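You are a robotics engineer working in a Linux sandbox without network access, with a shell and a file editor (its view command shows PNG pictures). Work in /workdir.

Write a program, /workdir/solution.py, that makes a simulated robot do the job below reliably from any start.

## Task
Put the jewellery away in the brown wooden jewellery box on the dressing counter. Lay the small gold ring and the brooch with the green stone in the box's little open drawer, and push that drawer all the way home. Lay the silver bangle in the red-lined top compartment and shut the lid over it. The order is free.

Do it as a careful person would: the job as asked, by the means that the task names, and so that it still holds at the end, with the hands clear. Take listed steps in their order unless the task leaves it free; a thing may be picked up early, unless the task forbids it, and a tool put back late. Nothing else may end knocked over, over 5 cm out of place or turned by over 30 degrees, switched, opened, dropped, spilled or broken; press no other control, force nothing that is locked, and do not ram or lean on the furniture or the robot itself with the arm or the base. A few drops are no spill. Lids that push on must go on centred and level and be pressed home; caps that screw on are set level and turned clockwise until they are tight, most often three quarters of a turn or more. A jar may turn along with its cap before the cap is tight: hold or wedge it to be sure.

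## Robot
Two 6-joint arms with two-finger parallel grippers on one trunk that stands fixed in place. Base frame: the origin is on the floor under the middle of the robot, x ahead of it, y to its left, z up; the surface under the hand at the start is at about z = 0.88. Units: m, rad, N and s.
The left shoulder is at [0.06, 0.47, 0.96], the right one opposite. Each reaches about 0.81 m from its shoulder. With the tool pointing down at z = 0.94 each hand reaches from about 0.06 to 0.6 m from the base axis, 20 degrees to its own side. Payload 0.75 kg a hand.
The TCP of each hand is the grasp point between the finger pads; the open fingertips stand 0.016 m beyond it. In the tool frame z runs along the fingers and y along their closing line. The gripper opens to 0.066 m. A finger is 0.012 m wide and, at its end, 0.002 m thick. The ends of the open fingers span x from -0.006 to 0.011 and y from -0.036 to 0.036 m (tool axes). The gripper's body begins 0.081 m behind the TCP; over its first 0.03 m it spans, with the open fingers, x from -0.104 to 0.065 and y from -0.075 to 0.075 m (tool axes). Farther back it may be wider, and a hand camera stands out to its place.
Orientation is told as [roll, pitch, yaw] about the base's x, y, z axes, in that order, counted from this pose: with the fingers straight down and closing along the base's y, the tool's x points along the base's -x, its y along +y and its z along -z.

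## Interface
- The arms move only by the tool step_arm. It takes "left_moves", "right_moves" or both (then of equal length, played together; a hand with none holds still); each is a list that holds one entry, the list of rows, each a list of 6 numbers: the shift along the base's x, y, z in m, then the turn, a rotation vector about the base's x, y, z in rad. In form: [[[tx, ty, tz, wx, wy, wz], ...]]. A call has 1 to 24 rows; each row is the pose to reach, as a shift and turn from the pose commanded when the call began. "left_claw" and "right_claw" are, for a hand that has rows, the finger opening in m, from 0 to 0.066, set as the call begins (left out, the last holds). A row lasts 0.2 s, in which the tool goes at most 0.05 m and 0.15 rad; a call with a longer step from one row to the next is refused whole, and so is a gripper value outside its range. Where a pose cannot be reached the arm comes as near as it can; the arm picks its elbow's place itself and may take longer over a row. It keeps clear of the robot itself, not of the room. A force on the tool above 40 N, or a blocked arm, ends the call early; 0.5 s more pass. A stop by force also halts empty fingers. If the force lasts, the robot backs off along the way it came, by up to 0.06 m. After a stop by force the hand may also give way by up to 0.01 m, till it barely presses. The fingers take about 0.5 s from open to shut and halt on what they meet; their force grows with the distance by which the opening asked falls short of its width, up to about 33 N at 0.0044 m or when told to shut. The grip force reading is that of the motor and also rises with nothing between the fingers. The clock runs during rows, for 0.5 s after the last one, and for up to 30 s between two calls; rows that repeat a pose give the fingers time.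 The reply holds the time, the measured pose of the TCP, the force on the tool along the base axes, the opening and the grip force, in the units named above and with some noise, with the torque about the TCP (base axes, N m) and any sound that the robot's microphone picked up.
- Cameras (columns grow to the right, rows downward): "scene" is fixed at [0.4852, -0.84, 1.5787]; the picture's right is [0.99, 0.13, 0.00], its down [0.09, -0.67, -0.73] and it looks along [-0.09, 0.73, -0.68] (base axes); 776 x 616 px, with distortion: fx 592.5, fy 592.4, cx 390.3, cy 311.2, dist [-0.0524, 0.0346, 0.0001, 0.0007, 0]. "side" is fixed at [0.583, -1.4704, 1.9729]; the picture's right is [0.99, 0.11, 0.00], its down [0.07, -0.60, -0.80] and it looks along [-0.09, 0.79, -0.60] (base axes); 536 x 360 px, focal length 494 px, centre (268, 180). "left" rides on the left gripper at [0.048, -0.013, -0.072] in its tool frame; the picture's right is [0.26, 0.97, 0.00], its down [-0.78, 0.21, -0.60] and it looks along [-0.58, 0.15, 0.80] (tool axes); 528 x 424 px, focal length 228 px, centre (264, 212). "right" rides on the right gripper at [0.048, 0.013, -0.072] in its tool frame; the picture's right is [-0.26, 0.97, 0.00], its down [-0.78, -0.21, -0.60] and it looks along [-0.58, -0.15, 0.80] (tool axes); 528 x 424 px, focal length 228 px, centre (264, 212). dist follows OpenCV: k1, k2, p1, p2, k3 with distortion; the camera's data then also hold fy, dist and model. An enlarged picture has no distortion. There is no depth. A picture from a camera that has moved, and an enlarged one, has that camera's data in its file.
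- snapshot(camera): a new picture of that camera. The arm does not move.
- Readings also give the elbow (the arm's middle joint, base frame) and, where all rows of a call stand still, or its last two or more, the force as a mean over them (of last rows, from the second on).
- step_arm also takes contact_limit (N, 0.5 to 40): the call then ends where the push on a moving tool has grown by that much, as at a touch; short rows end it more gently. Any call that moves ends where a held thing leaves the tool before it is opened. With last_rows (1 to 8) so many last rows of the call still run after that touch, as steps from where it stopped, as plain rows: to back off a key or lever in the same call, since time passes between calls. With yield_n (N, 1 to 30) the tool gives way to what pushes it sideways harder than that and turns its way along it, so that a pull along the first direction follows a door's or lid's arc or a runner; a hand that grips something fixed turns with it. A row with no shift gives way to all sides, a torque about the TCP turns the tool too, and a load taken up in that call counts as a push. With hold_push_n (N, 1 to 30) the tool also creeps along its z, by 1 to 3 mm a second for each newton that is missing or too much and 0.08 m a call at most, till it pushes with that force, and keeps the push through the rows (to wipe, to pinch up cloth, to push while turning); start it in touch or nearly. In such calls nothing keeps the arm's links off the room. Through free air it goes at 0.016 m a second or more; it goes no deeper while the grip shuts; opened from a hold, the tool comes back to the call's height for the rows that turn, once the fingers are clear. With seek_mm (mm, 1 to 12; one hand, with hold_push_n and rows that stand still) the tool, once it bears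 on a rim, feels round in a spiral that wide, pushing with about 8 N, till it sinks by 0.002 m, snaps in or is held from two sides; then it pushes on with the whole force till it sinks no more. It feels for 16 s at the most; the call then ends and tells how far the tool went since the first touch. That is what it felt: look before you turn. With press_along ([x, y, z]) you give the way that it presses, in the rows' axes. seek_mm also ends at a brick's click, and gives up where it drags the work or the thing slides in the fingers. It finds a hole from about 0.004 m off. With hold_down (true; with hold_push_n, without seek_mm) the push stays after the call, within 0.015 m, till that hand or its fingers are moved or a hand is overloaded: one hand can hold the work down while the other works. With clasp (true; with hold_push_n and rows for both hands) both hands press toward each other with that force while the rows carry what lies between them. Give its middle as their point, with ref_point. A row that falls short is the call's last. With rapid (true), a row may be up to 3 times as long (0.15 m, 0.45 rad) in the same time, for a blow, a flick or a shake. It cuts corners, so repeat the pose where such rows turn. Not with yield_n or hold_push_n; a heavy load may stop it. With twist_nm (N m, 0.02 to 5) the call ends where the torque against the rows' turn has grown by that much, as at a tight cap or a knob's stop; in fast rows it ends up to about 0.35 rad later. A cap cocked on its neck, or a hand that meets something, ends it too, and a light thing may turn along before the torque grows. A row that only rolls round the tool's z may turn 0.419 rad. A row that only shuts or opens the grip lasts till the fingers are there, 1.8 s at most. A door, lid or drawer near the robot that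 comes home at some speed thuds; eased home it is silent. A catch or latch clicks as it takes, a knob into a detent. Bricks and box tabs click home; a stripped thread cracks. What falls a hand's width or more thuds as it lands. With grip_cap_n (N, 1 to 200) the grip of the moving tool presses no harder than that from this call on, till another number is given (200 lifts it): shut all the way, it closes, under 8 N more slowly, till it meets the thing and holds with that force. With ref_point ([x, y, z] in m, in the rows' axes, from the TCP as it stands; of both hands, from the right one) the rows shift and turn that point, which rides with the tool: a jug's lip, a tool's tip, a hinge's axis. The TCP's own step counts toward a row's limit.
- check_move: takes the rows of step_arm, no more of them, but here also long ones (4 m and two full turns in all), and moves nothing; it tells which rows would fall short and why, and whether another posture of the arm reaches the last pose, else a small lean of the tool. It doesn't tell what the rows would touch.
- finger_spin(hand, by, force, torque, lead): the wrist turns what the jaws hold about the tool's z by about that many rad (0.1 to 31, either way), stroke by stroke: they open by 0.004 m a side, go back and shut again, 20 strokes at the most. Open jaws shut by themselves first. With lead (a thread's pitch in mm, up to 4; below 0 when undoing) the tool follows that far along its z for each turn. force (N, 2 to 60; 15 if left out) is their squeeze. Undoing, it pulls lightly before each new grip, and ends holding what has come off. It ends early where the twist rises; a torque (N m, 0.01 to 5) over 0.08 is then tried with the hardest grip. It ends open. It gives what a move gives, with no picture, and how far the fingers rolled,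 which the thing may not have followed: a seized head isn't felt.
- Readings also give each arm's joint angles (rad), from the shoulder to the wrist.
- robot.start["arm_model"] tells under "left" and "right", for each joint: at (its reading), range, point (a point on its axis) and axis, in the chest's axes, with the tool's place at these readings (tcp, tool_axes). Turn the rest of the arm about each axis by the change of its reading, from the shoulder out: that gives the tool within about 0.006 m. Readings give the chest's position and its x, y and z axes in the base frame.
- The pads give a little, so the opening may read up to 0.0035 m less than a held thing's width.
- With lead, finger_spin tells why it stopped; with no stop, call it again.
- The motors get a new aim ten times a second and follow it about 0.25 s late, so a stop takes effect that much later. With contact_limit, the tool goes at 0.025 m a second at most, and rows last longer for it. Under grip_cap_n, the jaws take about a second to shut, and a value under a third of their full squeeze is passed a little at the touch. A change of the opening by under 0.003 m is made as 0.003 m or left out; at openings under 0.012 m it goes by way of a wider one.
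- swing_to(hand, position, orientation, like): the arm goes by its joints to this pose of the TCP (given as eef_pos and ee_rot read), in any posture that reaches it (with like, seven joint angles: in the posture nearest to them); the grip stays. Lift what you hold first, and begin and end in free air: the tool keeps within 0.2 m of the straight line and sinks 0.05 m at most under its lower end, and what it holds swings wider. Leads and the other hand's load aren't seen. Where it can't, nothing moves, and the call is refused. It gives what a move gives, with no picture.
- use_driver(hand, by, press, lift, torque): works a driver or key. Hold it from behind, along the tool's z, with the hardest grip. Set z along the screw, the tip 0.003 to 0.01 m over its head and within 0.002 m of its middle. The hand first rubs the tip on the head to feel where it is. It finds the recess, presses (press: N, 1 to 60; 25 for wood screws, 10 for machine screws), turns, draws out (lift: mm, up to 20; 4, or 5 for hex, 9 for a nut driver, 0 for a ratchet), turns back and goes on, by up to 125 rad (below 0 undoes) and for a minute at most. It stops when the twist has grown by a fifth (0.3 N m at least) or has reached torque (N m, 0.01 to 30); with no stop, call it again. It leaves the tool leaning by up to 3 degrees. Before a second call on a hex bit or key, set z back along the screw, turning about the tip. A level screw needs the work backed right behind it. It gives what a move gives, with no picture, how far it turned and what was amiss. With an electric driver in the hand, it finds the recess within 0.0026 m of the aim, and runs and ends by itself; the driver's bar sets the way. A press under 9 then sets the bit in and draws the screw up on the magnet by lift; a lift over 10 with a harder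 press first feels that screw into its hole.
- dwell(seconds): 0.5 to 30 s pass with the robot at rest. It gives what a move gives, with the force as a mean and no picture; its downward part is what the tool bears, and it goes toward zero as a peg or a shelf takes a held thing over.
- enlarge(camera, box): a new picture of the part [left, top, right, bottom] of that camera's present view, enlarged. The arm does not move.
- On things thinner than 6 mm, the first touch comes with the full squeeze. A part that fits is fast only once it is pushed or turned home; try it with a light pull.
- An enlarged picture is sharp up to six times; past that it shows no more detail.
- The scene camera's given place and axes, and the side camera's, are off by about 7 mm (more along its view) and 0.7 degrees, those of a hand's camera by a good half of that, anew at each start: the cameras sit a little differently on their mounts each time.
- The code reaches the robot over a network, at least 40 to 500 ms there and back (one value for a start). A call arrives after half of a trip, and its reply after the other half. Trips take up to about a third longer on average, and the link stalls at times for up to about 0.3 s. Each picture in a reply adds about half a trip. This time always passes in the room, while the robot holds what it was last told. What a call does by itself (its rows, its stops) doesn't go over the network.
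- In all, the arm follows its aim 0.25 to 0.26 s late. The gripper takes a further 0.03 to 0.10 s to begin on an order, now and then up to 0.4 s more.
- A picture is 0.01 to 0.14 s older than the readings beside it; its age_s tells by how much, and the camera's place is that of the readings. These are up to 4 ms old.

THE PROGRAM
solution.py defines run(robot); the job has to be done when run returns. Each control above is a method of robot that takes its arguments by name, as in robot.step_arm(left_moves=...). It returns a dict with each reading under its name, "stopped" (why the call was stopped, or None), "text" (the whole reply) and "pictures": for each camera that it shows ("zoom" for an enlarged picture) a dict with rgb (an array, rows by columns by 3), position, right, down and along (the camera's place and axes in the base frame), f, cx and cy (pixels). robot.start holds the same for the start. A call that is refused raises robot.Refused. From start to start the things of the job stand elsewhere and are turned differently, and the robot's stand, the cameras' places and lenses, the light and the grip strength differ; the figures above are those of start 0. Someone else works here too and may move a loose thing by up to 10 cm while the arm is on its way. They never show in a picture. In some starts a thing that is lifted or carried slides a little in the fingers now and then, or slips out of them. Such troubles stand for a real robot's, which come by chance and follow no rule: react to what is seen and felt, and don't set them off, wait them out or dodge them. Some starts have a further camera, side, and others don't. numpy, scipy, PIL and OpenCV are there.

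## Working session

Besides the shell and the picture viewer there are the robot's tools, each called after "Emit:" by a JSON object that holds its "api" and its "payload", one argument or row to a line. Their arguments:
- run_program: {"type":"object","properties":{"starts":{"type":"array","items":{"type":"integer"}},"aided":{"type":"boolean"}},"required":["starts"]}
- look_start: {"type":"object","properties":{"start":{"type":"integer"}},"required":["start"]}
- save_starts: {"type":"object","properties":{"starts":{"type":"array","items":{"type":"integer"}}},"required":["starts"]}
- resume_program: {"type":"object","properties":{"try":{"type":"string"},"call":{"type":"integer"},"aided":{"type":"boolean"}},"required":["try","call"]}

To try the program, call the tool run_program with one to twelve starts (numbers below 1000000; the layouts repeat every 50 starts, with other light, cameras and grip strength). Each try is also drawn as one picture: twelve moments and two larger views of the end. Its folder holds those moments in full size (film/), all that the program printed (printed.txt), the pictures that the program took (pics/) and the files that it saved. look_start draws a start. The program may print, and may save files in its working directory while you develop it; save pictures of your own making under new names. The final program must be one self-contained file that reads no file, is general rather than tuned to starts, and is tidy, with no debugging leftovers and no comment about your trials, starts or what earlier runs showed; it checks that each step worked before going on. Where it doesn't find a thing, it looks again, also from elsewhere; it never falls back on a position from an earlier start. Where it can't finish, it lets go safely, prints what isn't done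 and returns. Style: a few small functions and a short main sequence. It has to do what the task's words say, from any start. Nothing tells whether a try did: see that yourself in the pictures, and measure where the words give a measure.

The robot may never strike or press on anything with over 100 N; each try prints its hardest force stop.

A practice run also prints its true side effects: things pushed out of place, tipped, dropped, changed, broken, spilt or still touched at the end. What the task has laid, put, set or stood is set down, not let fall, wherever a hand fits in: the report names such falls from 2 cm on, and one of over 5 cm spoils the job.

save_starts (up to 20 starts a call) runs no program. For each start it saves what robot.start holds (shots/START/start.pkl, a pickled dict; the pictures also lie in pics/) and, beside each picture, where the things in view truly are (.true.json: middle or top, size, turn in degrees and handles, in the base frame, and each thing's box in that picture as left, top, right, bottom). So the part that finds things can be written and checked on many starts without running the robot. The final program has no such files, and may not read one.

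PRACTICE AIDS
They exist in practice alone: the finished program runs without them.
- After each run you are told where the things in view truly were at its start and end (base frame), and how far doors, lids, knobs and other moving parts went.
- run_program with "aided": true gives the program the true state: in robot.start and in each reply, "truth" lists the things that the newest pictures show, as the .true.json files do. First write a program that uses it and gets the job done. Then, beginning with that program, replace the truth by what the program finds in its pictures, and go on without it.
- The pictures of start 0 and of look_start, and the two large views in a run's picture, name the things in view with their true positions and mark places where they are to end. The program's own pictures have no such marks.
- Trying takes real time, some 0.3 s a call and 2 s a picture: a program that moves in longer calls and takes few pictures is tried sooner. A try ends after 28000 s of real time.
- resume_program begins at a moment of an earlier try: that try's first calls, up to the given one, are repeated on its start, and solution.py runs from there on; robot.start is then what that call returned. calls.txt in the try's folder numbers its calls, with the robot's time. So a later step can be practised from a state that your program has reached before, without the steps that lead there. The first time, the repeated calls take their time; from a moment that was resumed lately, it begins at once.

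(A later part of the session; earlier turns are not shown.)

View /workdir/chk3268.png

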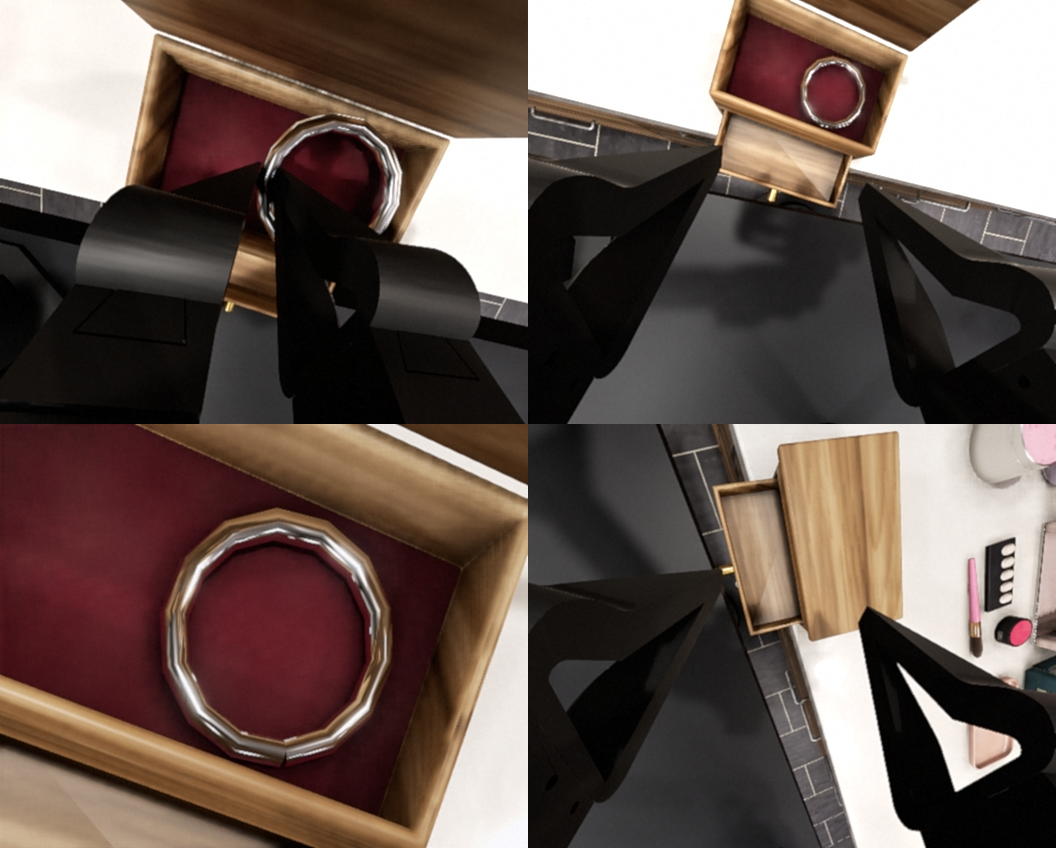

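Emit:
{"api": "run_program", "payload": {
  "starts": [4000,4054,4109,4161,4216,4271,4327,4383,4438,4491,4546,4599]
}}

```text
start 4000: the program ran to its end; ended at 321 s after 179 calls; force stops 0; side effects: none; picture: runs/042_start4000/film.png
truly, at the start (base frame, m): ring middle [0.575, -0.395, 0.887], turned 180.0 degrees; jewel box drawer top [0.35, -0.015, 0.891], turned -46.0 degrees; brooch middle [0.552, -0.357, 0.887], turned -160.0 degrees; jewellery box drawer middle [0.35, -0.015, 0.895], slid to 0.06 (shut 0.0, open 0.06); bangle middle [0.56, -0.46, 0.888], turned -180.0 degrees; jewel box top [0.396, 0.03, 0.919], turned -46.0 degrees; jewellery box lid middle [0.43, 0.063, 1.0], turned to 85.0 degrees (shut 0.0, open 85.0); gel brush middle [0.522, -0.18, 0.888], turned -178.0 degrees; heated roller middle [0.57, 0.46, 0.91], turned -180.0 degrees; nail gel pot middle [0.59, -0.235, 0.891], turned 180.0 degrees; trinket dish middle [0.56, -0.415, 0.887], turned -90.0 degrees; nail tip card middle [0.568, -0.14, 0.885], turned -90.0 degrees; jewellery box middle [0.396, 0.03, 0.914], turned -46.0 degrees; straightener arm middle [0.635, 0.59, 0.926], turned to -0.0 degrees (shut 0.0, open 8.0); heated roller middle [0.673, 0.467, 0.95], turned 180.0 degrees; ultrasonic start button middle [0.634, -0.435, 0.918], slid to -0.0 (shut 0.0, open 0.003)
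truly, at the end (base frame, m): ring middle [0.373, 0.037, 0.894], turned -137.0 degrees; brooch middle [0.399, -0.006, 0.894], turned -162.0 degrees; jewellery box drawer middle [0.393, 0.027, 0.895], slid to 0.0 (shut 0.0, open 0.06); bangle middle [0.418, 0.013, 0.923], turned -122.0 degrees; jewel box top [0.396, 0.03, 0.919], turned -46.0 degrees; jewellery box lid middle [0.394, 0.028, 0.953], turned to -0.0 degrees (shut 0.0, open 85.0)
truly, parts that move: jewellery box drawer slides from 0 (shut) to 60 (open) mm: 60 at the start, -0 to 60 on the way, 0 at the end; jewellery box lid turns from 0 (shut) to 85 (open) degrees: 85 at the start, -0 to 85 on the way, -0 at the end; straightener arm turns from 0 (shut) to 8 (open) degrees: -0 at the start, -0 to -0 on the way, -0 at the end; ultrasonic start button slides from 0 (shut) to 3 (open) mm: -0 at the start, -0 to -0 on the way, -0 at the end; heated roller set lid turns from 0 (shut) to 95 (open) degrees: -0 at the start, -0 to -0 on the way, -0 at the end; wax warmer dial turns from 0 (shut) to 120 (open) degrees: 0 at the start, 0 to 0 on the way, 0 at the end; wax warmer lid turns from 0 (shut) to 105 (open) degrees: -0 at the start, -0 to -0 on the way, -0 at the end; ultrasonic cleaner lid turns from 0 (shut) to 105 (open) degrees: -0 at the start, -0 to -0 on the way, -0 at the end
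The jewellery is put away.

start 4054: the program ran to its end; ended at 438 s after 287 calls; force stops 0; side effects: none; picture: runs/042_start4054/film.png
truly, at the start (base frame, m): ring middle [0.575, -0.195, 0.887], turned 180.0 degrees; jewel box drawer top [0.319, 0.207, 0.891], turned -170.0 degrees; brooch middle [0.552, -0.157, 0.887], turned -160.0 degrees; jewellery box drawer middle [0.318, 0.208, 0.895], slid to 0.06 (shut 0.0, open 0.06); bangle middle [0.56, -0.26, 0.888], turned -180.0 degrees; jewel box top [0.33, 0.144, 0.919], turned -170.0 degrees; jewellery box lid middle [0.339, 0.097, 1.0], turned to 85.0 degrees (shut 0.0, open 85.0); jewellery box middle [0.33, 0.144, 0.914], turned -170.0 degrees; toothpaste pump pump middle [0.565, -0.627, 1.027], slid to -0.0 (shut 0.0, open 0.012); wax pot middle [0.565, 0.23, 0.908], turned -90.0 degrees; rinse bowl middle [0.568, -0.445, 0.91], turned -180.0 degrees; toothpaste pump middle [0.57, -0.63, 0.943], turned -120.0 degrees; gel brush middle [0.522, 0.02, 0.888], turned -178.0 degrees; night guard middle [0.582, -0.555, 0.885], turned -100.0 degrees; nail tip card middle [0.568, 0.06, 0.885], turned -90.0 degrees; wax warmer dial middle [0.622, 0.23, 0.91], turned to 0.0 degrees (shut 0.0, open 120.0)
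truly, at the end (base frame, m): ring middle [0.318, 0.163, 0.894], turned -121.0 degrees; jewel box drawer top [0.329, 0.148, 0.891], turned -170.0 degrees; brooch middle [0.36, 0.172, 0.894], turned -154.0 degrees; jewellery box drawer middle [0.329, 0.149, 0.895], slid to 0.0 (shut 0.0, open 0.06); bangle middle [0.335, 0.148, 0.923], turned 116.0 degrees; jewel box top [0.33, 0.144, 0.919], turned -170.0 degrees; jewellery box lid middle [0.33, 0.147, 0.953], turned to -0.0 degrees (shut 0.0, open 85.0); toothpaste pump pump middle [0.565, -0.627, 1.027], slid to -0.0 (shut 0.0, open 0.012)
truly, parts that move: jewellery box drawer slides from 0 (shut) to 60 (open) mm: 60 at the start, -0 to 60 on the way, 0 at the end; jewellery box lid turns from 0 (shut) to 85 (open) degrees: 85 at the start, -0 to 85 on the way, -0 at the end; toothpaste pump pump slides from 0 (shut) to 12 (open) mm: -0 at the start, -0 to -0 on the way, -0 at the end; wax warmer dial turns from 0 (shut) to 120 (open) degrees: 0 at the start, 0 to 0 on the way, 0 at the end; wax warmer lid turns from 0 (shut) to 105 (open) degrees: -0 at the start, -0 to -0 on the way, -0 at the end; nail lamp button slides from 0 (shut) to 3 (open) mm: -0 at the start, -0 to -0 on the way, -0 at the end; ultrasonic start button slides from 0 (shut) to 3 (open) mm: -0 at the start, -0 to -0 on the way, -0 at the end; ultrasonic cleaner lid turns from 0 (shut) to 105 (open) degrees: -0 at the start, -0 to -0 on the way, -0 at the end
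The jewellery is put away.

start 4109: the program ran to its end; ended at 468 s after 268 calls; force stops 0; side effects: none; picture: runs/042_start4109/film.png
truly, at the start (base frame, m): ring middle [0.575, -0.295, 0.887], turned 180.0 degrees; jewel box drawer top [0.356, 0.171, 0.891], turned -56.0 degrees; brooch middle [0.552, -0.257, 0.887], turned -160.0 degrees; jewellery box drawer middle [0.356, 0.171, 0.895], slid to 0.06 (shut 0.0, open 0.06); bangle middle [0.56, -0.36, 0.888], turned -180.0 degrees; jewel box top [0.409, 0.207, 0.919], turned -56.0 degrees; jewellery box lid middle [0.449, 0.234, 1.0], turned to 85.0 degrees (shut 0.0, open 85.0); jewellery box middle [0.409, 0.207, 0.914], turned -56.0 degrees; wax pot middle [0.565, 0.13, 0.908], turned -90.0 degrees; rinse bowl middle [0.568, -0.545, 0.91], turned -180.0 degrees; toothpaste pump pump middle [0.565, -0.727, 1.027], slid to -0.0 (shut 0.0, open 0.012); face cloth middle [0.564, 0.32, 0.886], its own corners [[0.611, 0.421, 0.883], [0.61, 0.42, 0.889], [0.602, 0.223, 0.889], [0.608, 0.222, 0.883]], 54% lying open; trinket dish middle [0.56, -0.315, 0.887], turned -90.0 degrees; wax warmer dial middle [0.622, 0.13, 0.91], turned to 0.0 degrees (shut 0.0, open 120.0); facial steamer switch middle [0.626, 0.316, 0.915], slid to 0.0 (shut 0.0, open 0.012); ultrasonic start button middle [0.634, -0.335, 0.918], slid to -0.0 (shut 0.0, open 0.003)
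truly, at the end (base frame, m): ring middle [0.385, 0.214, 0.894], turned -96.0 degrees; jewel box drawer top [0.407, 0.205, 0.891], turned -56.0 degrees; brooch middle [0.413, 0.176, 0.894], turned -72.0 degrees; jewellery box drawer middle [0.406, 0.205, 0.895], slid to 0.0 (shut 0.0, open 0.06); bangle middle [0.413, 0.209, 0.923], turned -63.0 degrees; jewel box top [0.41, 0.208, 0.919], turned -56.0 degrees; jewellery box lid middle [0.407, 0.206, 0.953], turned to -0.0 degrees (shut 0.0, open 85.0); toothpaste pump pump middle [0.565, -0.727, 1.027], slid to -0.0 (shut 0.0, open 0.012)
truly, parts that move: jewellery box drawer slides from 0 (shut) to 60 (open) mm: 60 at the start, -0 to 60 on the way, 0 at the end; jewellery box lid turns from 0 (shut) to 85 (open) degrees: 85 at the start, -0 to 85 on the way, -0 at the end; toothpaste pump pump slides from 0 (shut) to 12 (open) mm: -0 at the start, -0 to -0 on the way, -0 at the end; wax warmer dial turns from 0 (shut) to 120 (open) degrees: 0 at the start, 0 to 0 on the way, 0 at the end; facial steamer switch slides from 0 (shut) to 12 (open) mm: 0 at the start, 0 to 0 on the way, 0 at the end; ultrasonic start button slides from 0 (shut) to 3 (open) mm: -0 at the start, -0 to -0 on the way, -0 at the end; wax warmer lid turns from 0 (shut) to 105 (open) degrees: -0 at the start, -0 to -0 on the way, -0 at the end; ultrasonic cleaner lid turns from 0 (shut) to 105 (open) degrees: -0 at the start, -0 to -0 on the way, -0 at the end
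The jewellery is put away.

start 4161: the program ran to its end; ended at 500 s after 273 calls; force stops 0; side effects: none; picture: runs/042_start4161/film.png
truly, at the start (base frame, m): ring middle [0.525, -0.345, 0.887], turned 180.0 degrees; jewel box drawer top [0.387, 0.079, 0.891], turned 135.0 degrees; brooch middle [0.502, -0.307, 0.887], turned -160.0 degrees; jewellery box drawer middle [0.388, 0.079, 0.895], slid to 0.06 (shut 0.0, open 0.06); bangle middle [0.51, -0.41, 0.888], turned 180.0 degrees; jewel box top [0.342, 0.034, 0.919], turned 135.0 degrees; jewellery box lid middle [0.308, 0.0, 1.0], turned to 85.0 degrees (shut 0.0, open 85.0); jewellery box middle [0.342, 0.034, 0.914], turned 135.0 degrees; gel brush middle [0.472, -0.13, 0.888], turned -178.0 degrees; wax pot middle [0.515, 0.08, 0.908], turned -90.0 degrees; nail tip card middle [0.518, -0.09, 0.885], turned -90.0 degrees; nail gel pot middle [0.54, -0.185, 0.891], turned 180.0 degrees; wax warmer dial middle [0.572, 0.08, 0.91], turned to 0.0 degrees (shut 0.0, open 120.0); face cloth middle [0.515, 0.27, 0.886], its own corners [[0.562, 0.371, 0.883], [0.56, 0.369, 0.889], [0.553, 0.173, 0.889], [0.558, 0.172, 0.883]], 54% lying open; wax warmer lid middle [0.662, 0.08, 1.004], turned to -0.0 degrees (shut 0.0, open 105.0); facial steamer switch middle [0.576, 0.266, 0.915], slid to 0.0 (shut 0.0, open 0.012)
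truly, at the end (base frame, m): ring middle [0.367, 0.031, 0.894], turned -113.0 degrees; jewel box drawer top [0.345, 0.037, 0.891], turned 135.0 degrees; brooch middle [0.338, 0.067, 0.894], turned -133.0 degrees; jewellery box drawer middle [0.346, 0.037, 0.895], slid to 0.0 (shut 0.0, open 0.06); bangle middle [0.328, 0.047, 0.923], turned 131.0 degrees; jewel box top [0.342, 0.034, 0.919], turned 135.0 degrees; jewellery box lid middle [0.344, 0.036, 0.953], turned to -0.0 degrees (shut 0.0, open 85.0); rinse bowl middle [0.518, -0.595, 0.91], turned 180.0 degrees; toothpaste pump pump middle [0.515, -0.777, 1.027], slid to -0.0 (shut 0.0, open 0.012); heated roller middle [0.52, 0.51, 0.91], turned 180.0 degrees; toothpaste pump middle [0.52, -0.78, 0.943], turned -120.0 degrees
truly, parts that move: jewellery box drawer slides from 0 (shut) to 60 (open) mm: 60 at the start, -0 to 60 on the way, 0 at the end; jewellery box lid turns from 0 (shut) to 85 (open) degrees: 85 at the start, -0 to 85 on the way, -0 at the end; wax warmer dial turns from 0 (shut) to 120 (open) degrees: 0 at the start, 0 to 0 on the way, 0 at the end; wax warmer lid turns from 0 (shut) to 105 (open) degrees: -0 at the start, -0 to -0 on the way, -0 at the end; facial steamer switch slides from 0 (shut) to 12 (open) mm: 0 at the start, 0 to 0 on the way, 0 at the end; toothpaste pump pump slides from 0 (shut) to 12 (open) mm: -0 at the start, -0 to -0 on the way, -0 at the end; nail lamp button slides from 0 (shut) to 3 (open) mm: -0 at the start, -0 to -0 on the way, -0 at the end; ultrasonic start button slides from 0 (shut) to 3 (open) mm: -0 at the start, -0 to -0 on the way, -0 at the end
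The jewellery is put away.

start 4216: the program ran to its end; ended at 453 s after 239 calls; force stops 0; side effects: none; picture: runs/042_start4216/film.png
truly, at the start (base frame, m): ring middle [0.525, -0.345, 0.887], turned 180.0 degrees; jewel box drawer top [0.328, 0.008, 0.891], turned 176.0 degrees; brooch middle [0.502, -0.307, 0.887], turned -160.0 degrees; jewellery box drawer middle [0.328, 0.008, 0.895], slid to 0.06 (shut 0.0, open 0.06); bangle middle [0.51, -0.41, 0.888], turned 180.0 degrees; jewel box top [0.323, -0.056, 0.919], turned 176.0 degrees; jewellery box lid middle [0.319, -0.104, 1.0], turned to 85.0 degrees (shut 0.0, open 85.0); jewellery box middle [0.323, -0.056, 0.914], turned 176.0 degrees; heated roller middle [0.52, 0.51, 0.91], turned 180.0 degrees; gel brush middle [0.472, -0.13, 0.888], turned -178.0 degrees; trinket dish middle [0.51, -0.365, 0.887], turned -90.0 degrees; nail gel pot middle [0.54, -0.185, 0.891], turned 180.0 degrees; ultrasonic start button middle [0.583, -0.385, 0.918], slid to -0.0 (shut 0.0, open 0.003); heated roller set switch middle [0.574, 0.501, 0.9], slid to -0.0 (shut 0.0, open 0.012); ultrasonic cleaner lid middle [0.655, -0.365, 0.993], turned to -0.0 degrees (shut 0.0, open 105.0); heated roller middle [0.623, 0.465, 0.95], turned 180.0 degrees
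truly, at the end (base frame, m): ring middle [0.302, -0.046, 0.894], turned -172.0 degrees; brooch middle [0.353, -0.054, 0.894], turned -148.0 degrees; jewellery box drawer middle [0.324, -0.053, 0.895], slid to 0.0 (shut 0.0, open 0.06); bangle middle [0.299, -0.058, 0.923], turned 133.0 degrees; jewel box top [0.323, -0.058, 0.919], turned 176.0 degrees; jewellery box lid middle [0.323, -0.055, 0.953], turned to -0.0 degrees (shut 0.0, open 85.0); rinse bowl middle [0.518, -0.595, 0.91], turned 180.0 degrees; toothpaste pump pump middle [0.515, -0.777, 1.027], slid to -0.0 (shut 0.0, open 0.012); heated roller middle [0.52, 0.51, 0.91], turned 180.0 degrees; toothpaste pump middle [0.52, -0.78, 0.943], turned -120.0 degrees
truly, parts that move: jewellery box drawer slides from 0 (shut) to 60 (open) mm: 60 at the start, -0 to 60 on the way, 0 at the end; jewellery box lid turns from 0 (shut) to 85 (open) degrees: 85 at the start, -0 to 85 on the way, -0 at the end; ultrasonic start button slides from 0 (shut) to 3 (open) mm: -0 at the start, -0 to -0 on the way, -0 at the end; heated roller set switch slides from 0 (shut) to 12 (open) mm: -0 at the start, -0 to -0 on the way, -0 at the end; ultrasonic cleaner lid turns from 0 (shut) to 105 (open) degrees: -0 at the start, -0 to -0 on the way, -0 at the end; heated roller set lid turns from 0 (shut) to 95 (open) degrees: -0 at the start, -0 to -0 on the way, -0 at the end; straightener arm turns from 0 (shut) to 8 (open) degrees: -0 at the start, -0 to -0 on the way, -0 at the end; toothpaste pump pump slides from 0 (shut) to 12 (open) mm: -0 at the start, -0 to -0 on the way, -0 at the end
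The jewellery is put away.

start 4271: the program ran to its end; ended at 444 s after 289 calls; force stops 0; side effects: none; picture: runs/042_start4271/film.png
truly, at the start (base frame, m): ring middle [0.525, -0.395, 0.887], turned 180.0 degrees; jewel box drawer top [0.26, 0.129, 0.891], turned -159.0 degrees; brooch middle [0.502, -0.357, 0.887], turned -160.0 degrees; jewellery box drawer middle [0.259, 0.129, 0.895], slid to 0.06 (shut 0.0, open 0.06); bangle middle [0.51, -0.46, 0.888], turned -180.0 degrees; jewel box top [0.282, 0.069, 0.919], turned -159.0 degrees; jewellery box lid middle [0.299, 0.024, 1.0], turned to 85.0 degrees (shut 0.0, open 85.0); gel brush middle [0.472, -0.18, 0.888], turned -178.0 degrees; heated roller middle [0.52, 0.46, 0.91], turned -180.0 degrees; nail tip card middle [0.518, -0.14, 0.885], turned -90.0 degrees; jewellery box middle [0.282, 0.069, 0.914], turned -159.0 degrees; nail gel pot middle [0.54, -0.235, 0.891], turned 180.0 degrees; heated roller middle [0.623, 0.467, 0.95], turned 180.0 degrees; straightener arm middle [0.585, 0.59, 0.926], turned to -0.0 degrees (shut 0.0, open 8.0); heated roller middle [0.623, 0.415, 0.95], turned 180.0 degrees; nail lamp button middle [0.64, -0.22, 0.969], slid to -0.0 (shut 0.0, open 0.003)
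truly, at the end (base frame, m): ring middle [0.305, 0.096, 0.894], turned -160.0 degrees; brooch middle [0.251, 0.071, 0.894], turned -127.0 degrees; jewellery box drawer middle [0.281, 0.073, 0.895], slid to 0.0 (shut 0.0, open 0.06); bangle middle [0.284, 0.066, 0.923], turned -135.0 degrees; jewel box top [0.282, 0.069, 0.919], turned -159.0 degrees; jewellery box lid middle [0.281, 0.072, 0.953], turned to -0.0 degrees (shut 0.0, open 85.0); rinse bowl middle [0.518, -0.645, 0.91], turned -180.0 degrees; hair dryer filter grille middle [0.51, 0.762, 0.924], turned to -0.0 degrees (shut 0.0, open 110.0); heated roller middle [0.52, 0.46, 0.91], turned -180.0 degrees; toothpaste pump pump middle [0.515, -0.827, 1.027], slid to -0.0 (shut 0.0, open 0.012)
truly, parts that move: jewellery box drawer slides from 0 (shut) to 60 (open) mm: 60 at the start, -0 to 60 on the way, 0 at the end; jewellery box lid turns from 0 (shut) to 85 (open) degrees: 85 at the start, -0 to 85 on the way, -0 at the end; straightener arm turns from 0 (shut) to 8 (open) degrees: -0 at the start, -0 to -0 on the way, -0 at the end; nail lamp button slides from 0 (shut) to 3 (open) mm: -0 at the start, -0 to -0 on the way, -0 at the end; heated roller set lid turns from 0 (shut) to 95 (open) degrees: -0 at the start, -0 to -0 on the way, -0 at the end; hair dryer filter grille turns from 0 (shut) to 110 (open) degrees: -0 at the start, -0 to -0 on the way, -0 at the end; toothpaste pump pump slides from 0 (shut) to 12 (open) mm: -0 at the start, -0 to -0 on the way, -0 at the end; wax warmer dial turns from 0 (shut) to 120 (open) degrees: 0 at the start, 0 to 0 on the way, 0 at the end
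Trouble: the ring is not where it was.
The jewellery is put away.

start 4327: the program ran to its end; ended at 448 s after 257 calls; force stops 0; side effects: none; picture: runs/042_start4327/film.png
truly, at the start (base frame, m): ring middle [0.525, -0.345, 0.887], turned 180.0 degrees; jewel box drawer top [0.284, 0.117, 0.891], turned -111.0 degrees; brooch middle [0.502, -0.307, 0.887], turned -160.0 degrees; jewellery box drawer middle [0.284, 0.117, 0.895], slid to 0.06 (shut 0.0, open 0.06); bangle middle [0.51, -0.41, 0.888], turned 180.0 degrees; jewel box top [0.344, 0.094, 0.919], turned -111.0 degrees; jewellery box lid middle [0.389, 0.076, 1.0], turned to 85.0 degrees (shut 0.0, open 85.0); jewellery box middle [0.344, 0.094, 0.914], turned -111.0 degrees; toothpaste pump pump middle [0.515, -0.777, 1.027], slid to -0.0 (shut 0.0, open 0.012); wax pot middle [0.515, 0.08, 0.908], turned -90.0 degrees; toothpaste pump middle [0.52, -0.78, 0.943], turned -120.0 degrees; wax warmer dial middle [0.572, 0.08, 0.91], turned to 0.0 degrees (shut 0.0, open 120.0); rinse bowl middle [0.518, -0.595, 0.91], turned 180.0 degrees; gel brush middle [0.472, -0.13, 0.888], turned -178.0 degrees; nail tip card middle [0.518, -0.09, 0.885], turned -90.0 degrees; night guard middle [0.532, -0.706, 0.885], turned -100.0 degrees
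truly, at the end (base frame, m): ring middle [0.338, 0.117, 0.894], turned 171.0 degrees; jewel box drawer top [0.342, 0.094, 0.891], turned -111.0 degrees; brooch middle [0.327, 0.072, 0.894], turned -64.0 degrees; jewellery box drawer middle [0.341, 0.095, 0.895], slid to 0.0 (shut 0.0, open 0.06); bangle middle [0.338, 0.072, 0.923], turned -139.0 degrees; jewel box top [0.346, 0.093, 0.919], turned -111.0 degrees; jewellery box lid middle [0.343, 0.094, 0.953], turned to -0.0 degrees (shut 0.0, open 85.0); toothpaste pump pump middle [0.515, -0.777, 1.027], slid to -0.0 (shut 0.0, open 0.012); rinse bowl middle [0.518, -0.595, 0.91], turned 180.0 degrees
truly, parts that move: jewellery box drawer slides from 0 (shut) to 60 (open) mm: 60 at the start, -0 to 60 on the way, 0 at the end; jewellery box lid turns from 0 (shut) to 85 (open) degrees: 85 at the start, -0 to 85 on the way, -0 at the end; toothpaste pump pump slides from 0 (shut) to 12 (open) mm: -0 at the start, -0 to -0 on the way, -0 at the end; wax warmer dial turns from 0 (shut) to 120 (open) degrees: 0 at the start, 0 to 0 on the way, 0 at the end; wax warmer lid turns from 0 (shut) to 105 (open) degrees: -0 at the start, -0 to -0 on the way, -0 at the end; facial steamer switch slides from 0 (shut) to 12 (open) mm: 0 at the start, 0 to 0 on the way, 0 at the end; ultrasonic cleaner lid turns from 0 (shut) to 105 (open) degrees: -0 at the start, -0 to -0 on the way, -0 at the end; nail lamp button slides from 0 (shut) to 3 (open) mm: -0 at the start, -0 to -0 on the way, -0 at the end
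Trouble: the brooch is not where it was.
The jewellery is put away.

start 4383: the program ran to its end; ended at 306 s after 180 calls; force stops 0; side effects: none; picture: runs/042_start4383/film.png
truly, at the start (base frame, m): ring middle [0.525, -0.345, 0.887], turned 180.0 degrees; jewel box drawer top [0.264, 0.03, 0.892], turned -27.0 degrees; brooch middle [0.502, -0.307, 0.887], turned -160.0 degrees; jewellery box drawer middle [0.263, 0.03, 0.895], slid to 0.06 (shut 0.0, open 0.06); bangle middle [0.51, -0.41, 0.888], turned -180.0 degrees; jewel box top [0.293, 0.087, 0.919], turned -27.0 degrees; jewellery box lid middle [0.315, 0.129, 1.0], turned to 85.0 degrees (shut 0.0, open 85.0); heated roller middle [0.52, 0.51, 0.91], turned -180.0 degrees; gel brush middle [0.472, -0.13, 0.888], turned -178.0 degrees; heated roller set switch middle [0.574, 0.501, 0.9], slid to -0.0 (shut 0.0, open 0.012); heated roller middle [0.623, 0.465, 0.95], turned 180.0 degrees; nail gel pot middle [0.54, -0.185, 0.891], turned 180.0 degrees; heated roller middle [0.623, 0.517, 0.95], turned 180.0 degrees; heated roller middle [0.623, 0.413, 0.95], turned 180.0 degrees; trinket dish middle [0.51, -0.365, 0.887], turned -90.0 degrees; heated roller set lid middle [0.649, 0.465, 0.968], turned to -0.0 degrees (shut 0.0, open 95.0)
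truly, at the end (base frame, m): ring middle [0.265, 0.08, 0.894], turned -140.0 degrees; brooch middle [0.31, 0.059, 0.894], turned -117.0 degrees; jewellery box drawer middle [0.291, 0.083, 0.895], slid to 0.0 (shut 0.0, open 0.06); bangle middle [0.32, 0.077, 0.923], turned -108.0 degrees; jewel box top [0.293, 0.087, 0.919], turned -27.0 degrees; jewellery box lid middle [0.292, 0.084, 0.953], turned to -0.0 degrees (shut 0.0, open 85.0); toothpaste pump pump middle [0.515, -0.777, 1.027], slid to -0.0 (shut 0.0, open 0.012); rinse bowl middle [0.518, -0.595, 0.91], turned -180.0 degrees; heated roller middle [0.52, 0.51, 0.91], turned -180.0 degrees; toothpaste pump middle [0.52, -0.78, 0.943], turned -120.0 degrees; night guard middle [0.532, -0.705, 0.885], turned -100.0 degrees
truly, parts that move: jewellery box drawer slides from 0 (shut) to 60 (open) mm: 60 at the start, -0 to 60 on the way, 0 at the end; jewellery box lid turns from 0 (shut) to 85 (open) degrees: 85 at the start, -0 to 85 on the way, -0 at the end; heated roller set switch slides from 0 (shut) to 12 (open) mm: -0 at the start, -0 to -0 on the way, -0 at the end; heated roller set lid turns from 0 (shut) to 95 (open) degrees: -0 at the start, -0 to -0 on the way, -0 at the end; straightener arm turns from 0 (shut) to 8 (open) degrees: -0 at the start, -0 to -0 on the way, -0 at the end; wax warmer dial turns from 0 (shut) to 120 (open) degrees: 0 at the start, 0 to 0 on the way, 0 at the end; nail lamp button slides from 0 (shut) to 3 (open) mm: -0 at the start, -0 to -0 on the way, -0 at the end; wax warmer lid turns from 0 (shut) to 105 (open) degrees: -0 at the start, -0 to -0 on the way, -0 at the end
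The jewellery is put away.

start 4438: the program ran to its end; ended at 573 s after 349 calls; force stops 0; side effects: none; picture: runs/042_start4438/film.png
truly, at the start (base frame, m): ring middle [0.575, -0.395, 0.887], turned 180.0 degrees; jewel box drawer top [0.34, 0.071, 0.891], turned -169.0 degrees; brooch middle [0.552, -0.357, 0.887], turned -160.0 degrees; jewellery box drawer middle [0.34, 0.071, 0.895], slid to 0.06 (shut 0.0, open 0.06); bangle middle [0.56, -0.46, 0.888], turned 180.0 degrees; jewel box top [0.352, 0.008, 0.919], turned -169.0 degrees; jewellery box lid middle [0.361, -0.039, 1.0], turned to 85.0 degrees (shut 0.0, open 85.0); heated roller middle [0.57, 0.46, 0.91], turned 180.0 degrees; toothpaste pump pump middle [0.565, -0.827, 1.027], slid to -0.0 (shut 0.0, open 0.012); rinse bowl middle [0.568, -0.645, 0.91], turned 180.0 degrees; straightener arm middle [0.635, 0.59, 0.926], turned to -0.0 degrees (shut 0.0, open 8.0); heated roller middle [0.673, 0.467, 0.95], turned 180.0 degrees; heated roller middle [0.673, 0.415, 0.95], turned 180.0 degrees; toothpaste pump middle [0.57, -0.83, 0.943], turned -120.0 degrees; heated roller middle [0.673, 0.363, 0.95], turned 180.0 degrees; heated roller set lid middle [0.7, 0.415, 0.968], turned to -0.0 degrees (shut 0.0, open 95.0)
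truly, at the end (base frame, m): ring middle [0.339, 0.018, 0.894], turned -119.0 degrees; brooch middle [0.381, 0.032, 0.894], turned -150.0 degrees; jewellery box drawer middle [0.351, 0.012, 0.895], slid to 0.0 (shut 0.0, open 0.06); bangle middle [0.334, 0.002, 0.923], turned -95.0 degrees; jewel box top [0.352, 0.008, 0.919], turned -169.0 degrees; jewellery box lid middle [0.352, 0.011, 0.953], turned to -0.0 degrees (shut 0.0, open 85.0)
truly, parts that move: jewellery box drawer slides from 0 (shut) to 60 (open) mm: 60 at the start, -0 to 60 on the way, 0 at the end; jewellery box lid turns from 0 (shut) to 85 (open) degrees: 85 at the start, -0 to 85 on the way, -0 at the end; toothpaste pump pump slides from 0 (shut) to 12 (open) mm: -0 at the start, -0 to -0 on the way, -0 at the end; straightener arm turns from 0 (shut) to 8 (open) degrees: -0 at the start, -0 to -0 on the way, -0 at the end; heated roller set lid turns from 0 (shut) to 95 (open) degrees: -0 at the start, -0 to -0 on the way, -0 at the end; wax warmer dial turns from 0 (shut) to 120 (open) degrees: 0 at the start, 0 to 0 on the way, 0 at the end; wax warmer lid turns from 0 (shut) to 105 (open) degrees: -0 at the start, -0 to -0 on the way, -0 at the end; facial steamer switch slides from 0 (shut) to 12 (open) mm: 0 at the start, 0 to 0 on the way, 0 at the end
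The jewellery is put away.

start 4491: the program ran to its end; ended at 436 s after 284 calls; force stops 0; side effects: none; picture: runs/042_start4491/film.png
truly, at the start (base frame, m): ring middle [0.525, -0.295, 0.887], turned 180.0 degrees; jewel box drawer top [0.381, 0.217, 0.891], turned 144.0 degrees; brooch middle [0.502, -0.257, 0.887], turned -160.0 degrees; jewellery box drawer middle [0.382, 0.217, 0.895], slid to 0.06 (shut 0.0, open 0.06); bangle middle [0.51, -0.36, 0.888], turned -180.0 degrees; jewel box top [0.344, 0.165, 0.919], turned 144.0 degrees; jewellery box lid middle [0.316, 0.126, 1.0], turned to 85.0 degrees (shut 0.0, open 85.0); jewellery box middle [0.344, 0.165, 0.914], turned 144.0 degrees; rinse bowl middle [0.518, -0.545, 0.91], turned -180.0 degrees; wax pot middle [0.515, 0.13, 0.908], turned -90.0 degrees; toothpaste pump pump middle [0.515, -0.727, 1.027], slid to -0.0 (shut 0.0, open 0.012); face cloth middle [0.514, 0.32, 0.886], its own corners [[0.561, 0.421, 0.883], [0.56, 0.42, 0.889], [0.552, 0.223, 0.889], [0.558, 0.222, 0.883]], 54% lying open; trinket dish middle [0.51, -0.315, 0.887], turned -90.0 degrees; wax warmer dial middle [0.572, 0.13, 0.91], turned to 0.0 degrees (shut 0.0, open 120.0); facial steamer switch middle [0.576, 0.316, 0.915], slid to 0.0 (shut 0.0, open 0.012); ultrasonic start button middle [0.584, -0.335, 0.918], slid to -0.0 (shut 0.0, open 0.003)
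truly, at the end (base frame, m): ring middle [0.334, 0.189, 0.894], turned -140.0 degrees; jewel box drawer top [0.346, 0.168, 0.891], turned 144.0 degrees; brooch middle [0.382, 0.159, 0.894], turned -163.0 degrees; jewellery box drawer middle [0.347, 0.169, 0.895], slid to 0.0 (shut 0.0, open 0.06); bangle middle [0.363, 0.147, 0.923], turned -124.0 degrees; jewel box top [0.344, 0.165, 0.919], turned 144.0 degrees; jewellery box lid middle [0.346, 0.168, 0.953], turned to -0.0 degrees (shut 0.0, open 85.0); toothpaste pump pump middle [0.515, -0.727, 1.027], slid to -0.0 (shut 0.0, open 0.012); rinse bowl middle [0.518, -0.545, 0.91], turned -180.0 degrees; toothpaste pump middle [0.52, -0.73, 0.943], turned -120.0 degrees; night guard middle [0.532, -0.655, 0.885], turned -100.0 degrees
truly, parts that move: jewellery box drawer slides from 0 (shut) to 60 (open) mm: 60 at the start, -0 to 60 on the way, 0 at the end; jewellery box lid turns from 0 (shut) to 85 (open) degrees: 85 at the start, 0 to 85 on the way, -0 at the end; toothpaste pump pump slides from 0 (shut) to 12 (open) mm: -0 at the start, -0 to -0 on the way, -0 at the end; wax warmer dial turns from 0 (shut) to 120 (open) degrees: 0 at the start, 0 to 0 on the way, 0 at the end; facial steamer switch slides from 0 (shut) to 12 (open) mm: 0 at the start, 0 to 0 on the way, 0 at the end; ultrasonic start button slides from 0 (shut) to 3 (open) mm: -0 at the start, -0 to -0 on the way, -0 at the end; wax warmer lid turns from 0 (shut) to 105 (open) degrees: -0 at the start, -0 to -0 on the way, -0 at the end; ultrasonic cleaner lid turns from 0 (shut) to 105 (open) degrees: -0 at the start, -0 to -0 on the way, -0 at the end
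Trouble: the brooch is not where it was.
The jewellery is put away.

start 4546: the program ran to its end; ended at 260 s after 168 calls; force stops 0; side effects: none; picture: runs/042_start4546/film.png
truly, at the start (base frame, m): ring middle [0.525, -0.345, 0.887], turned 180.0 degrees; jewel box drawer top [0.294, 0.038, 0.891], turned 25.0 degrees; brooch middle [0.502, -0.307, 0.887], turned -160.0 degrees; jewellery box drawer middle [0.294, 0.037, 0.895], slid to 0.06 (shut 0.0, open 0.06); bangle middle [0.51, -0.41, 0.888], turned 180.0 degrees; jewel box top [0.267, 0.096, 0.919], turned 25.0 degrees; jewellery box lid middle [0.247, 0.139, 1.0], turned to 85.0 degrees (shut 0.0, open 85.0); gel brush middle [0.472, -0.13, 0.888], turned -178.0 degrees; heated roller middle [0.52, 0.51, 0.91], turned 180.0 degrees; nail gel pot middle [0.54, -0.185, 0.891], turned 180.0 degrees; nail tip card middle [0.518, -0.09, 0.885], turned -90.0 degrees; heated roller set switch middle [0.574, 0.501, 0.9], slid to -0.0 (shut 0.0, open 0.012); trinket dish middle [0.51, -0.365, 0.887], turned -90.0 degrees; heated roller middle [0.623, 0.465, 0.95], turned 180.0 degrees; heated roller middle [0.623, 0.517, 0.95], turned 180.0 degrees; heated roller middle [0.623, 0.413, 0.95], turned 180.0 degrees
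truly, at the end (base frame, m): ring middle [0.281, 0.088, 0.894], turned -141.0 degrees; jewel box drawer top [0.269, 0.092, 0.891], turned 25.0 degrees; brooch middle [0.244, 0.062, 0.894], turned -96.0 degrees; jewellery box drawer middle [0.269, 0.092, 0.895], slid to 0.0 (shut 0.0, open 0.06); bangle middle [0.263, 0.098, 0.923], turned -86.0 degrees; jewel box top [0.267, 0.096, 0.919], turned 25.0 degrees; jewellery box lid middle [0.268, 0.093, 0.953], turned to -0.0 degrees (shut 0.0, open 85.0); rinse bowl middle [0.518, -0.595, 0.91], turned 180.0 degrees; toothpaste pump pump middle [0.515, -0.777, 1.027], slid to -0.0 (shut 0.0, open 0.012); heated roller middle [0.52, 0.51, 0.91], turned 180.0 degrees; toothpaste pump middle [0.52, -0.78, 0.943], turned -120.0 degrees
truly, parts that move: jewellery box drawer slides from 0 (shut) to 60 (open) mm: 60 at the start, -0 to 60 on the way, 0 at the end; jewellery box lid turns from 0 (shut) to 85 (open) degrees: 85 at the start, -0 to 85 on the way, -0 at the end; heated roller set switch slides from 0 (shut) to 12 (open) mm: -0 at the start, -0 to -0 on the way, -0 at the end; heated roller set lid turns from 0 (shut) to 95 (open) degrees: -0 at the start, -0 to -0 on the way, -0 at the end; straightener arm turns from 0 (shut) to 8 (open) degrees: -0 at the start, -0 to -0 on the way, -0 at the end; wax warmer dial turns from 0 (shut) to 120 (open) degrees: 0 at the start, 0 to 0 on the way, 0 at the end; nail lamp button slides from 0 (shut) to 3 (open) mm: -0 at the start, -0 to -0 on the way, -0 at the end; wax warmer lid turns from 0 (shut) to 105 (open) degrees: -0 at the start, -0 to -0 on the way, -0 at the end
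The jewellery is put away.

start 4599: the program ran to its end; ended at 313 s after 174 calls; force stops 0; side effects: none; picture: runs/042_start4599/film.png
truly, at the start (base frame, m): ring middle [0.525, -0.295, 0.887], turned 180.0 degrees; jewel box drawer top [0.3, -0.013, 0.891], turned -36.0 degrees; brooch middle [0.502, -0.257, 0.887], turned -160.0 degrees; jewellery box drawer middle [0.299, -0.013, 0.895], slid to 0.06 (shut 0.0, open 0.06); bangle middle [0.51, -0.36, 0.888], turned -180.0 degrees; jewel box top [0.337, 0.039, 0.919], turned -36.0 degrees; jewellery box lid middle [0.365, 0.078, 1.0], turned to 85.0 degrees (shut 0.0, open 85.0); gel brush middle [0.472, -0.08, 0.888], turned -178.0 degrees; jewellery box middle [0.337, 0.039, 0.914], turned -36.0 degrees; heated roller middle [0.52, 0.56, 0.91], turned -180.0 degrees; nail gel pot middle [0.54, -0.135, 0.891], turned 180.0 degrees; trinket dish middle [0.51, -0.315, 0.887], turned -90.0 degrees; face cloth middle [0.514, 0.32, 0.886], its own corners [[0.561, 0.421, 0.883], [0.56, 0.42, 0.889], [0.552, 0.223, 0.889], [0.558, 0.222, 0.883]], 54% lying open; nail tip card middle [0.518, -0.04, 0.885], turned -90.0 degrees; heated roller middle [0.623, 0.463, 0.95], turned 180.0 degrees; heated roller set switch middle [0.574, 0.551, 0.9], slid to -0.0 (shut 0.0, open 0.012)
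truly, at the end (base frame, m): ring middle [0.362, 0.006, 0.894], turned -126.0 degrees; brooch middle [0.333, 0.038, 0.894], turned -158.0 degrees; jewellery box drawer middle [0.335, 0.036, 0.895], slid to 0.0 (shut 0.0, open 0.06); bangle middle [0.321, 0.055, 0.923], turned -105.0 degrees; jewel box top [0.338, 0.04, 0.919], turned -36.0 degrees; jewellery box lid middle [0.336, 0.037, 0.953], turned to -0.0 degrees (shut 0.0, open 85.0); rinse bowl middle [0.518, -0.545, 0.91], turned -180.0 degrees; heated roller middle [0.52, 0.56, 0.91], turned -180.0 degrees; toothpaste pump middle [0.52, -0.73, 0.943], turned -120.0 degrees; night guard middle [0.532, -0.655, 0.885], turned -100.0 degrees
truly, parts that move: jewellery box drawer slides from 0 (shut) to 60 (open) mm: 60 at the start, -0 to 60 on the way, 0 at the end; jewellery box lid turns from 0 (shut) to 85 (open) degrees: 85 at the start, -0 to 85 on the way, -0 at the end; heated roller set switch slides from 0 (shut) to 12 (open) mm: -0 at the start, -0 to -0 on the way, -0 at the end; facial steamer switch slides from 0 (shut) to 12 (open) mm: 0 at the start, 0 to 0 on the way, 0 at the end; heated roller set lid turns from 0 (shut) to 95 (open) degrees: -0 at the start, -0 to -0 on the way, -0 at the end; wax warmer dial turns from 0 (shut) to 120 (open) degrees: 0 at the start, 0 to 0 on the way, 0 at the end; nail lamp button slides from 0 (shut) to 3 (open) mm: -0 at the start, -0 to -0 on the way, -0 at the end; ultrasonic start button slides from 0 (shut) to 3 (open) mm: -0 at the start, -0 to -0 on the way, -0 at the end
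The jewellery is put away.
```

```bash
cd /workdir && cmp solution.py runs/042_start4599/solution.py && cmp solution.py runs/041_start3045/solution.py && echo same && grep -n -i "debug\|TODO\|trial\|start [0-9]\|earlier run\|imwrite\|\.save(\|open(" solution.py; grep -n "print(" solution.py; sed -n 1,10p solution.py; tail -60 solution.py
```

```text
same
497:        trials = middle + step * grid(range(-count, count + 1), *[np.linspace(-1.4, 1.4, 11)] * 2) @ axes
498:        pixels = view.project(trials[:, None] + points.reshape(-1, 3))
499:        edges, clear = (view.sample(image, pixels).reshape(len(trials), 2, -1, len(ways)) for image in (busy, view.clear))
501:        middle = trials[(((edges[:, 0] - edges[:, 1]).sum(1) * clear).sum(1) / np.maximum(clear.sum(1), 10)).argmax()]
801:        trials = self.lens_given + grid(*[np.linspace(-0.014, 0.014, 21)] * 3)
803:        outside, inside = (view.sample(bright, aim(trials[:, None], points) + step * normals) for step in (3, -3))
804:        rough = trials[(outside - inside).sum(1).argmax()]
1640:                print(f"Trouble: {trouble}.")
1661:    print("Not done: " + "; ".join(undone) + "." if undone else "The jewellery is put away.")
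"""Put the jewellery away: ring and brooch into the drawer, bangle into the top, both shut.

The fixed camera finds the box, the pieces and the clutter. Each hand then learns where it truly is
by fitting a model of the box to its own camera's pictures. Hand poses and paths are chosen by a
search for reach and clearance. A piece goes to the left hand by way of the counter where the right
one cannot reach into the box.

Poses are (p, R): the point between the fingertips and the tool's axes. The box's own frame has its
origin on the counter under its middle, x toward its front and z up.
"""
        arm, strokes, hold = choose_shutting(self.arms, self.room)
        self.park(arm)
        hold_down(arm.other, self.room, *hold)
        for stroke in strokes:
            push_drawer(arm, self.room, *stroke)
        arm.other.reset_aim()
        arm.other.lift(HOVER)
        if not self.box_is_shut(play):
            raise Trouble("the drawer or the lid is not home")

    def back_off(self):
        """Raise the hands, and set down on the counter what one of them still holds."""
        for arm in self.arms:
            if not arm.parked:
                arm.reset_aim()
                arm.lift(HOVER)
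            if arm.load and arm.opening < 0.003:
                self.loose[arm.load.kind] = self.fallen[arm.load.kind] = np.r_[arm.pose()[0][:2], COUNTER]
                arm.load = None
            if arm.load:
                self.set_aside(arm)

    def attempt(self, step):
        """Do a step, after a trouble again from a fresh look. Tells whether it was done."""
        for number in range(8):
            try:
                if self.upset:
                    self.back_off()
                if self.upset or not self.room:
                    self.survey()
                if number in (2, 4, 6):
                    for arm in self.arms:
                        arm.forget()
                step()
                self.upset = False
                return True
            except (Trouble, self.robot.Refused) as trouble:
                self.upset = True
                print(f"Trouble: {trouble}.")
        return False

    def withdraw(self):
        if any(arm.load for arm in self.arms):
            raise Trouble("a hand is not empty")
        for arm in self.arms:
            self.park(arm)


def run(robot):
    job = Job(robot)
    steps = {"lay the bangle in the top": partial(job.stow, BANGLE),
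             "shut the lid": job.shut_lid,
             "lay the brooch in the drawer": partial(job.stow, BROOCH),
             "lay the ring in the drawer": partial(job.stow, RING),
             "shut the drawer": job.shut_drawer}
    for arm in job.arms:
        arm.reset_aim()
    undone = list(dropwhile(lambda name: job.attempt(steps[name]), steps))
    job.attempt(job.withdraw)
    print("Not done: " + "; ".join(undone) + "." if undone else "The jewellery is put away.")
```

View /workdir/runs/042_start4438/film.png

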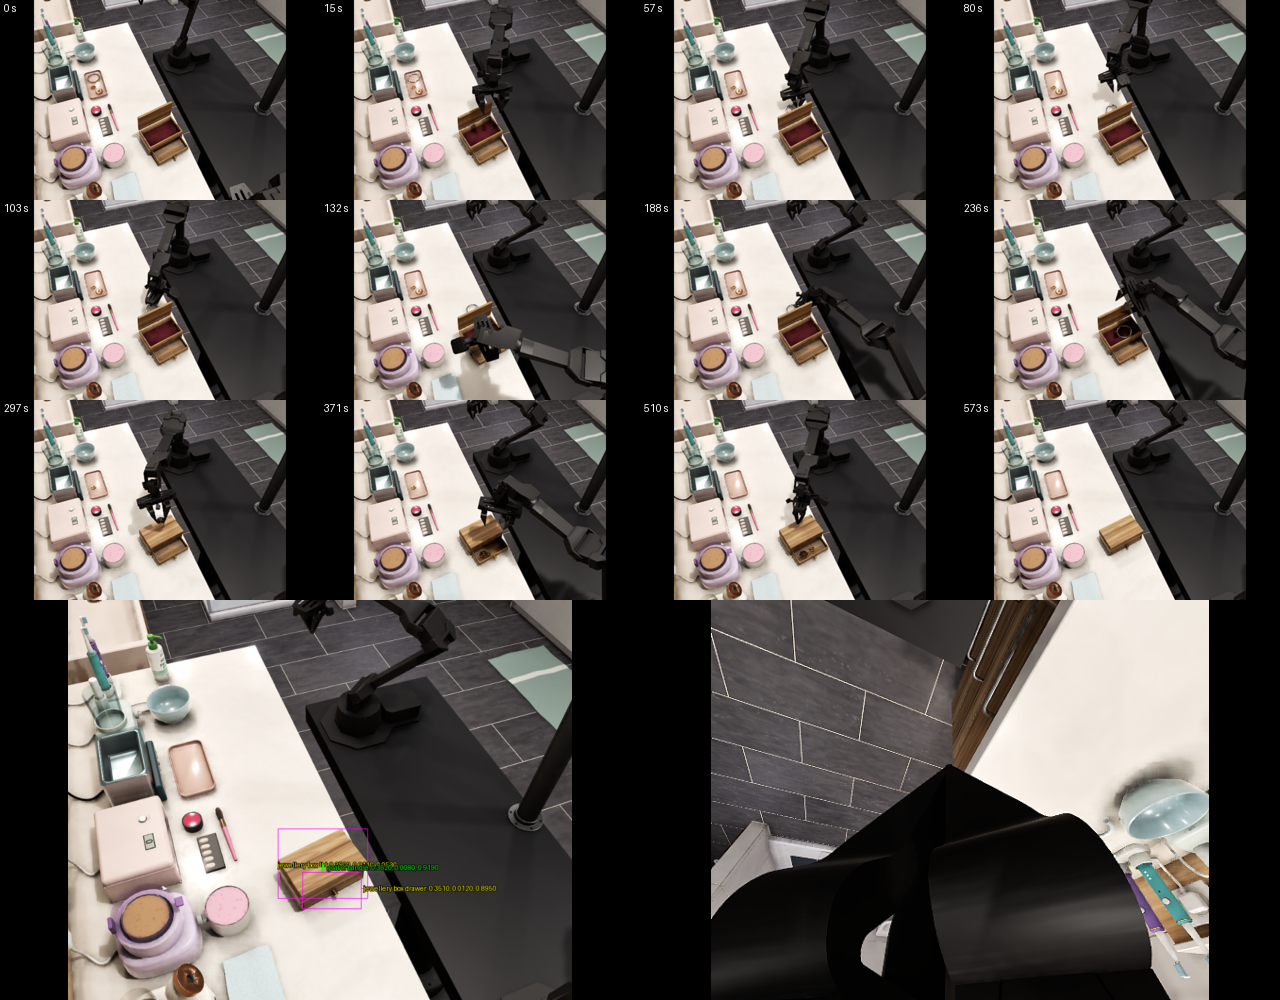

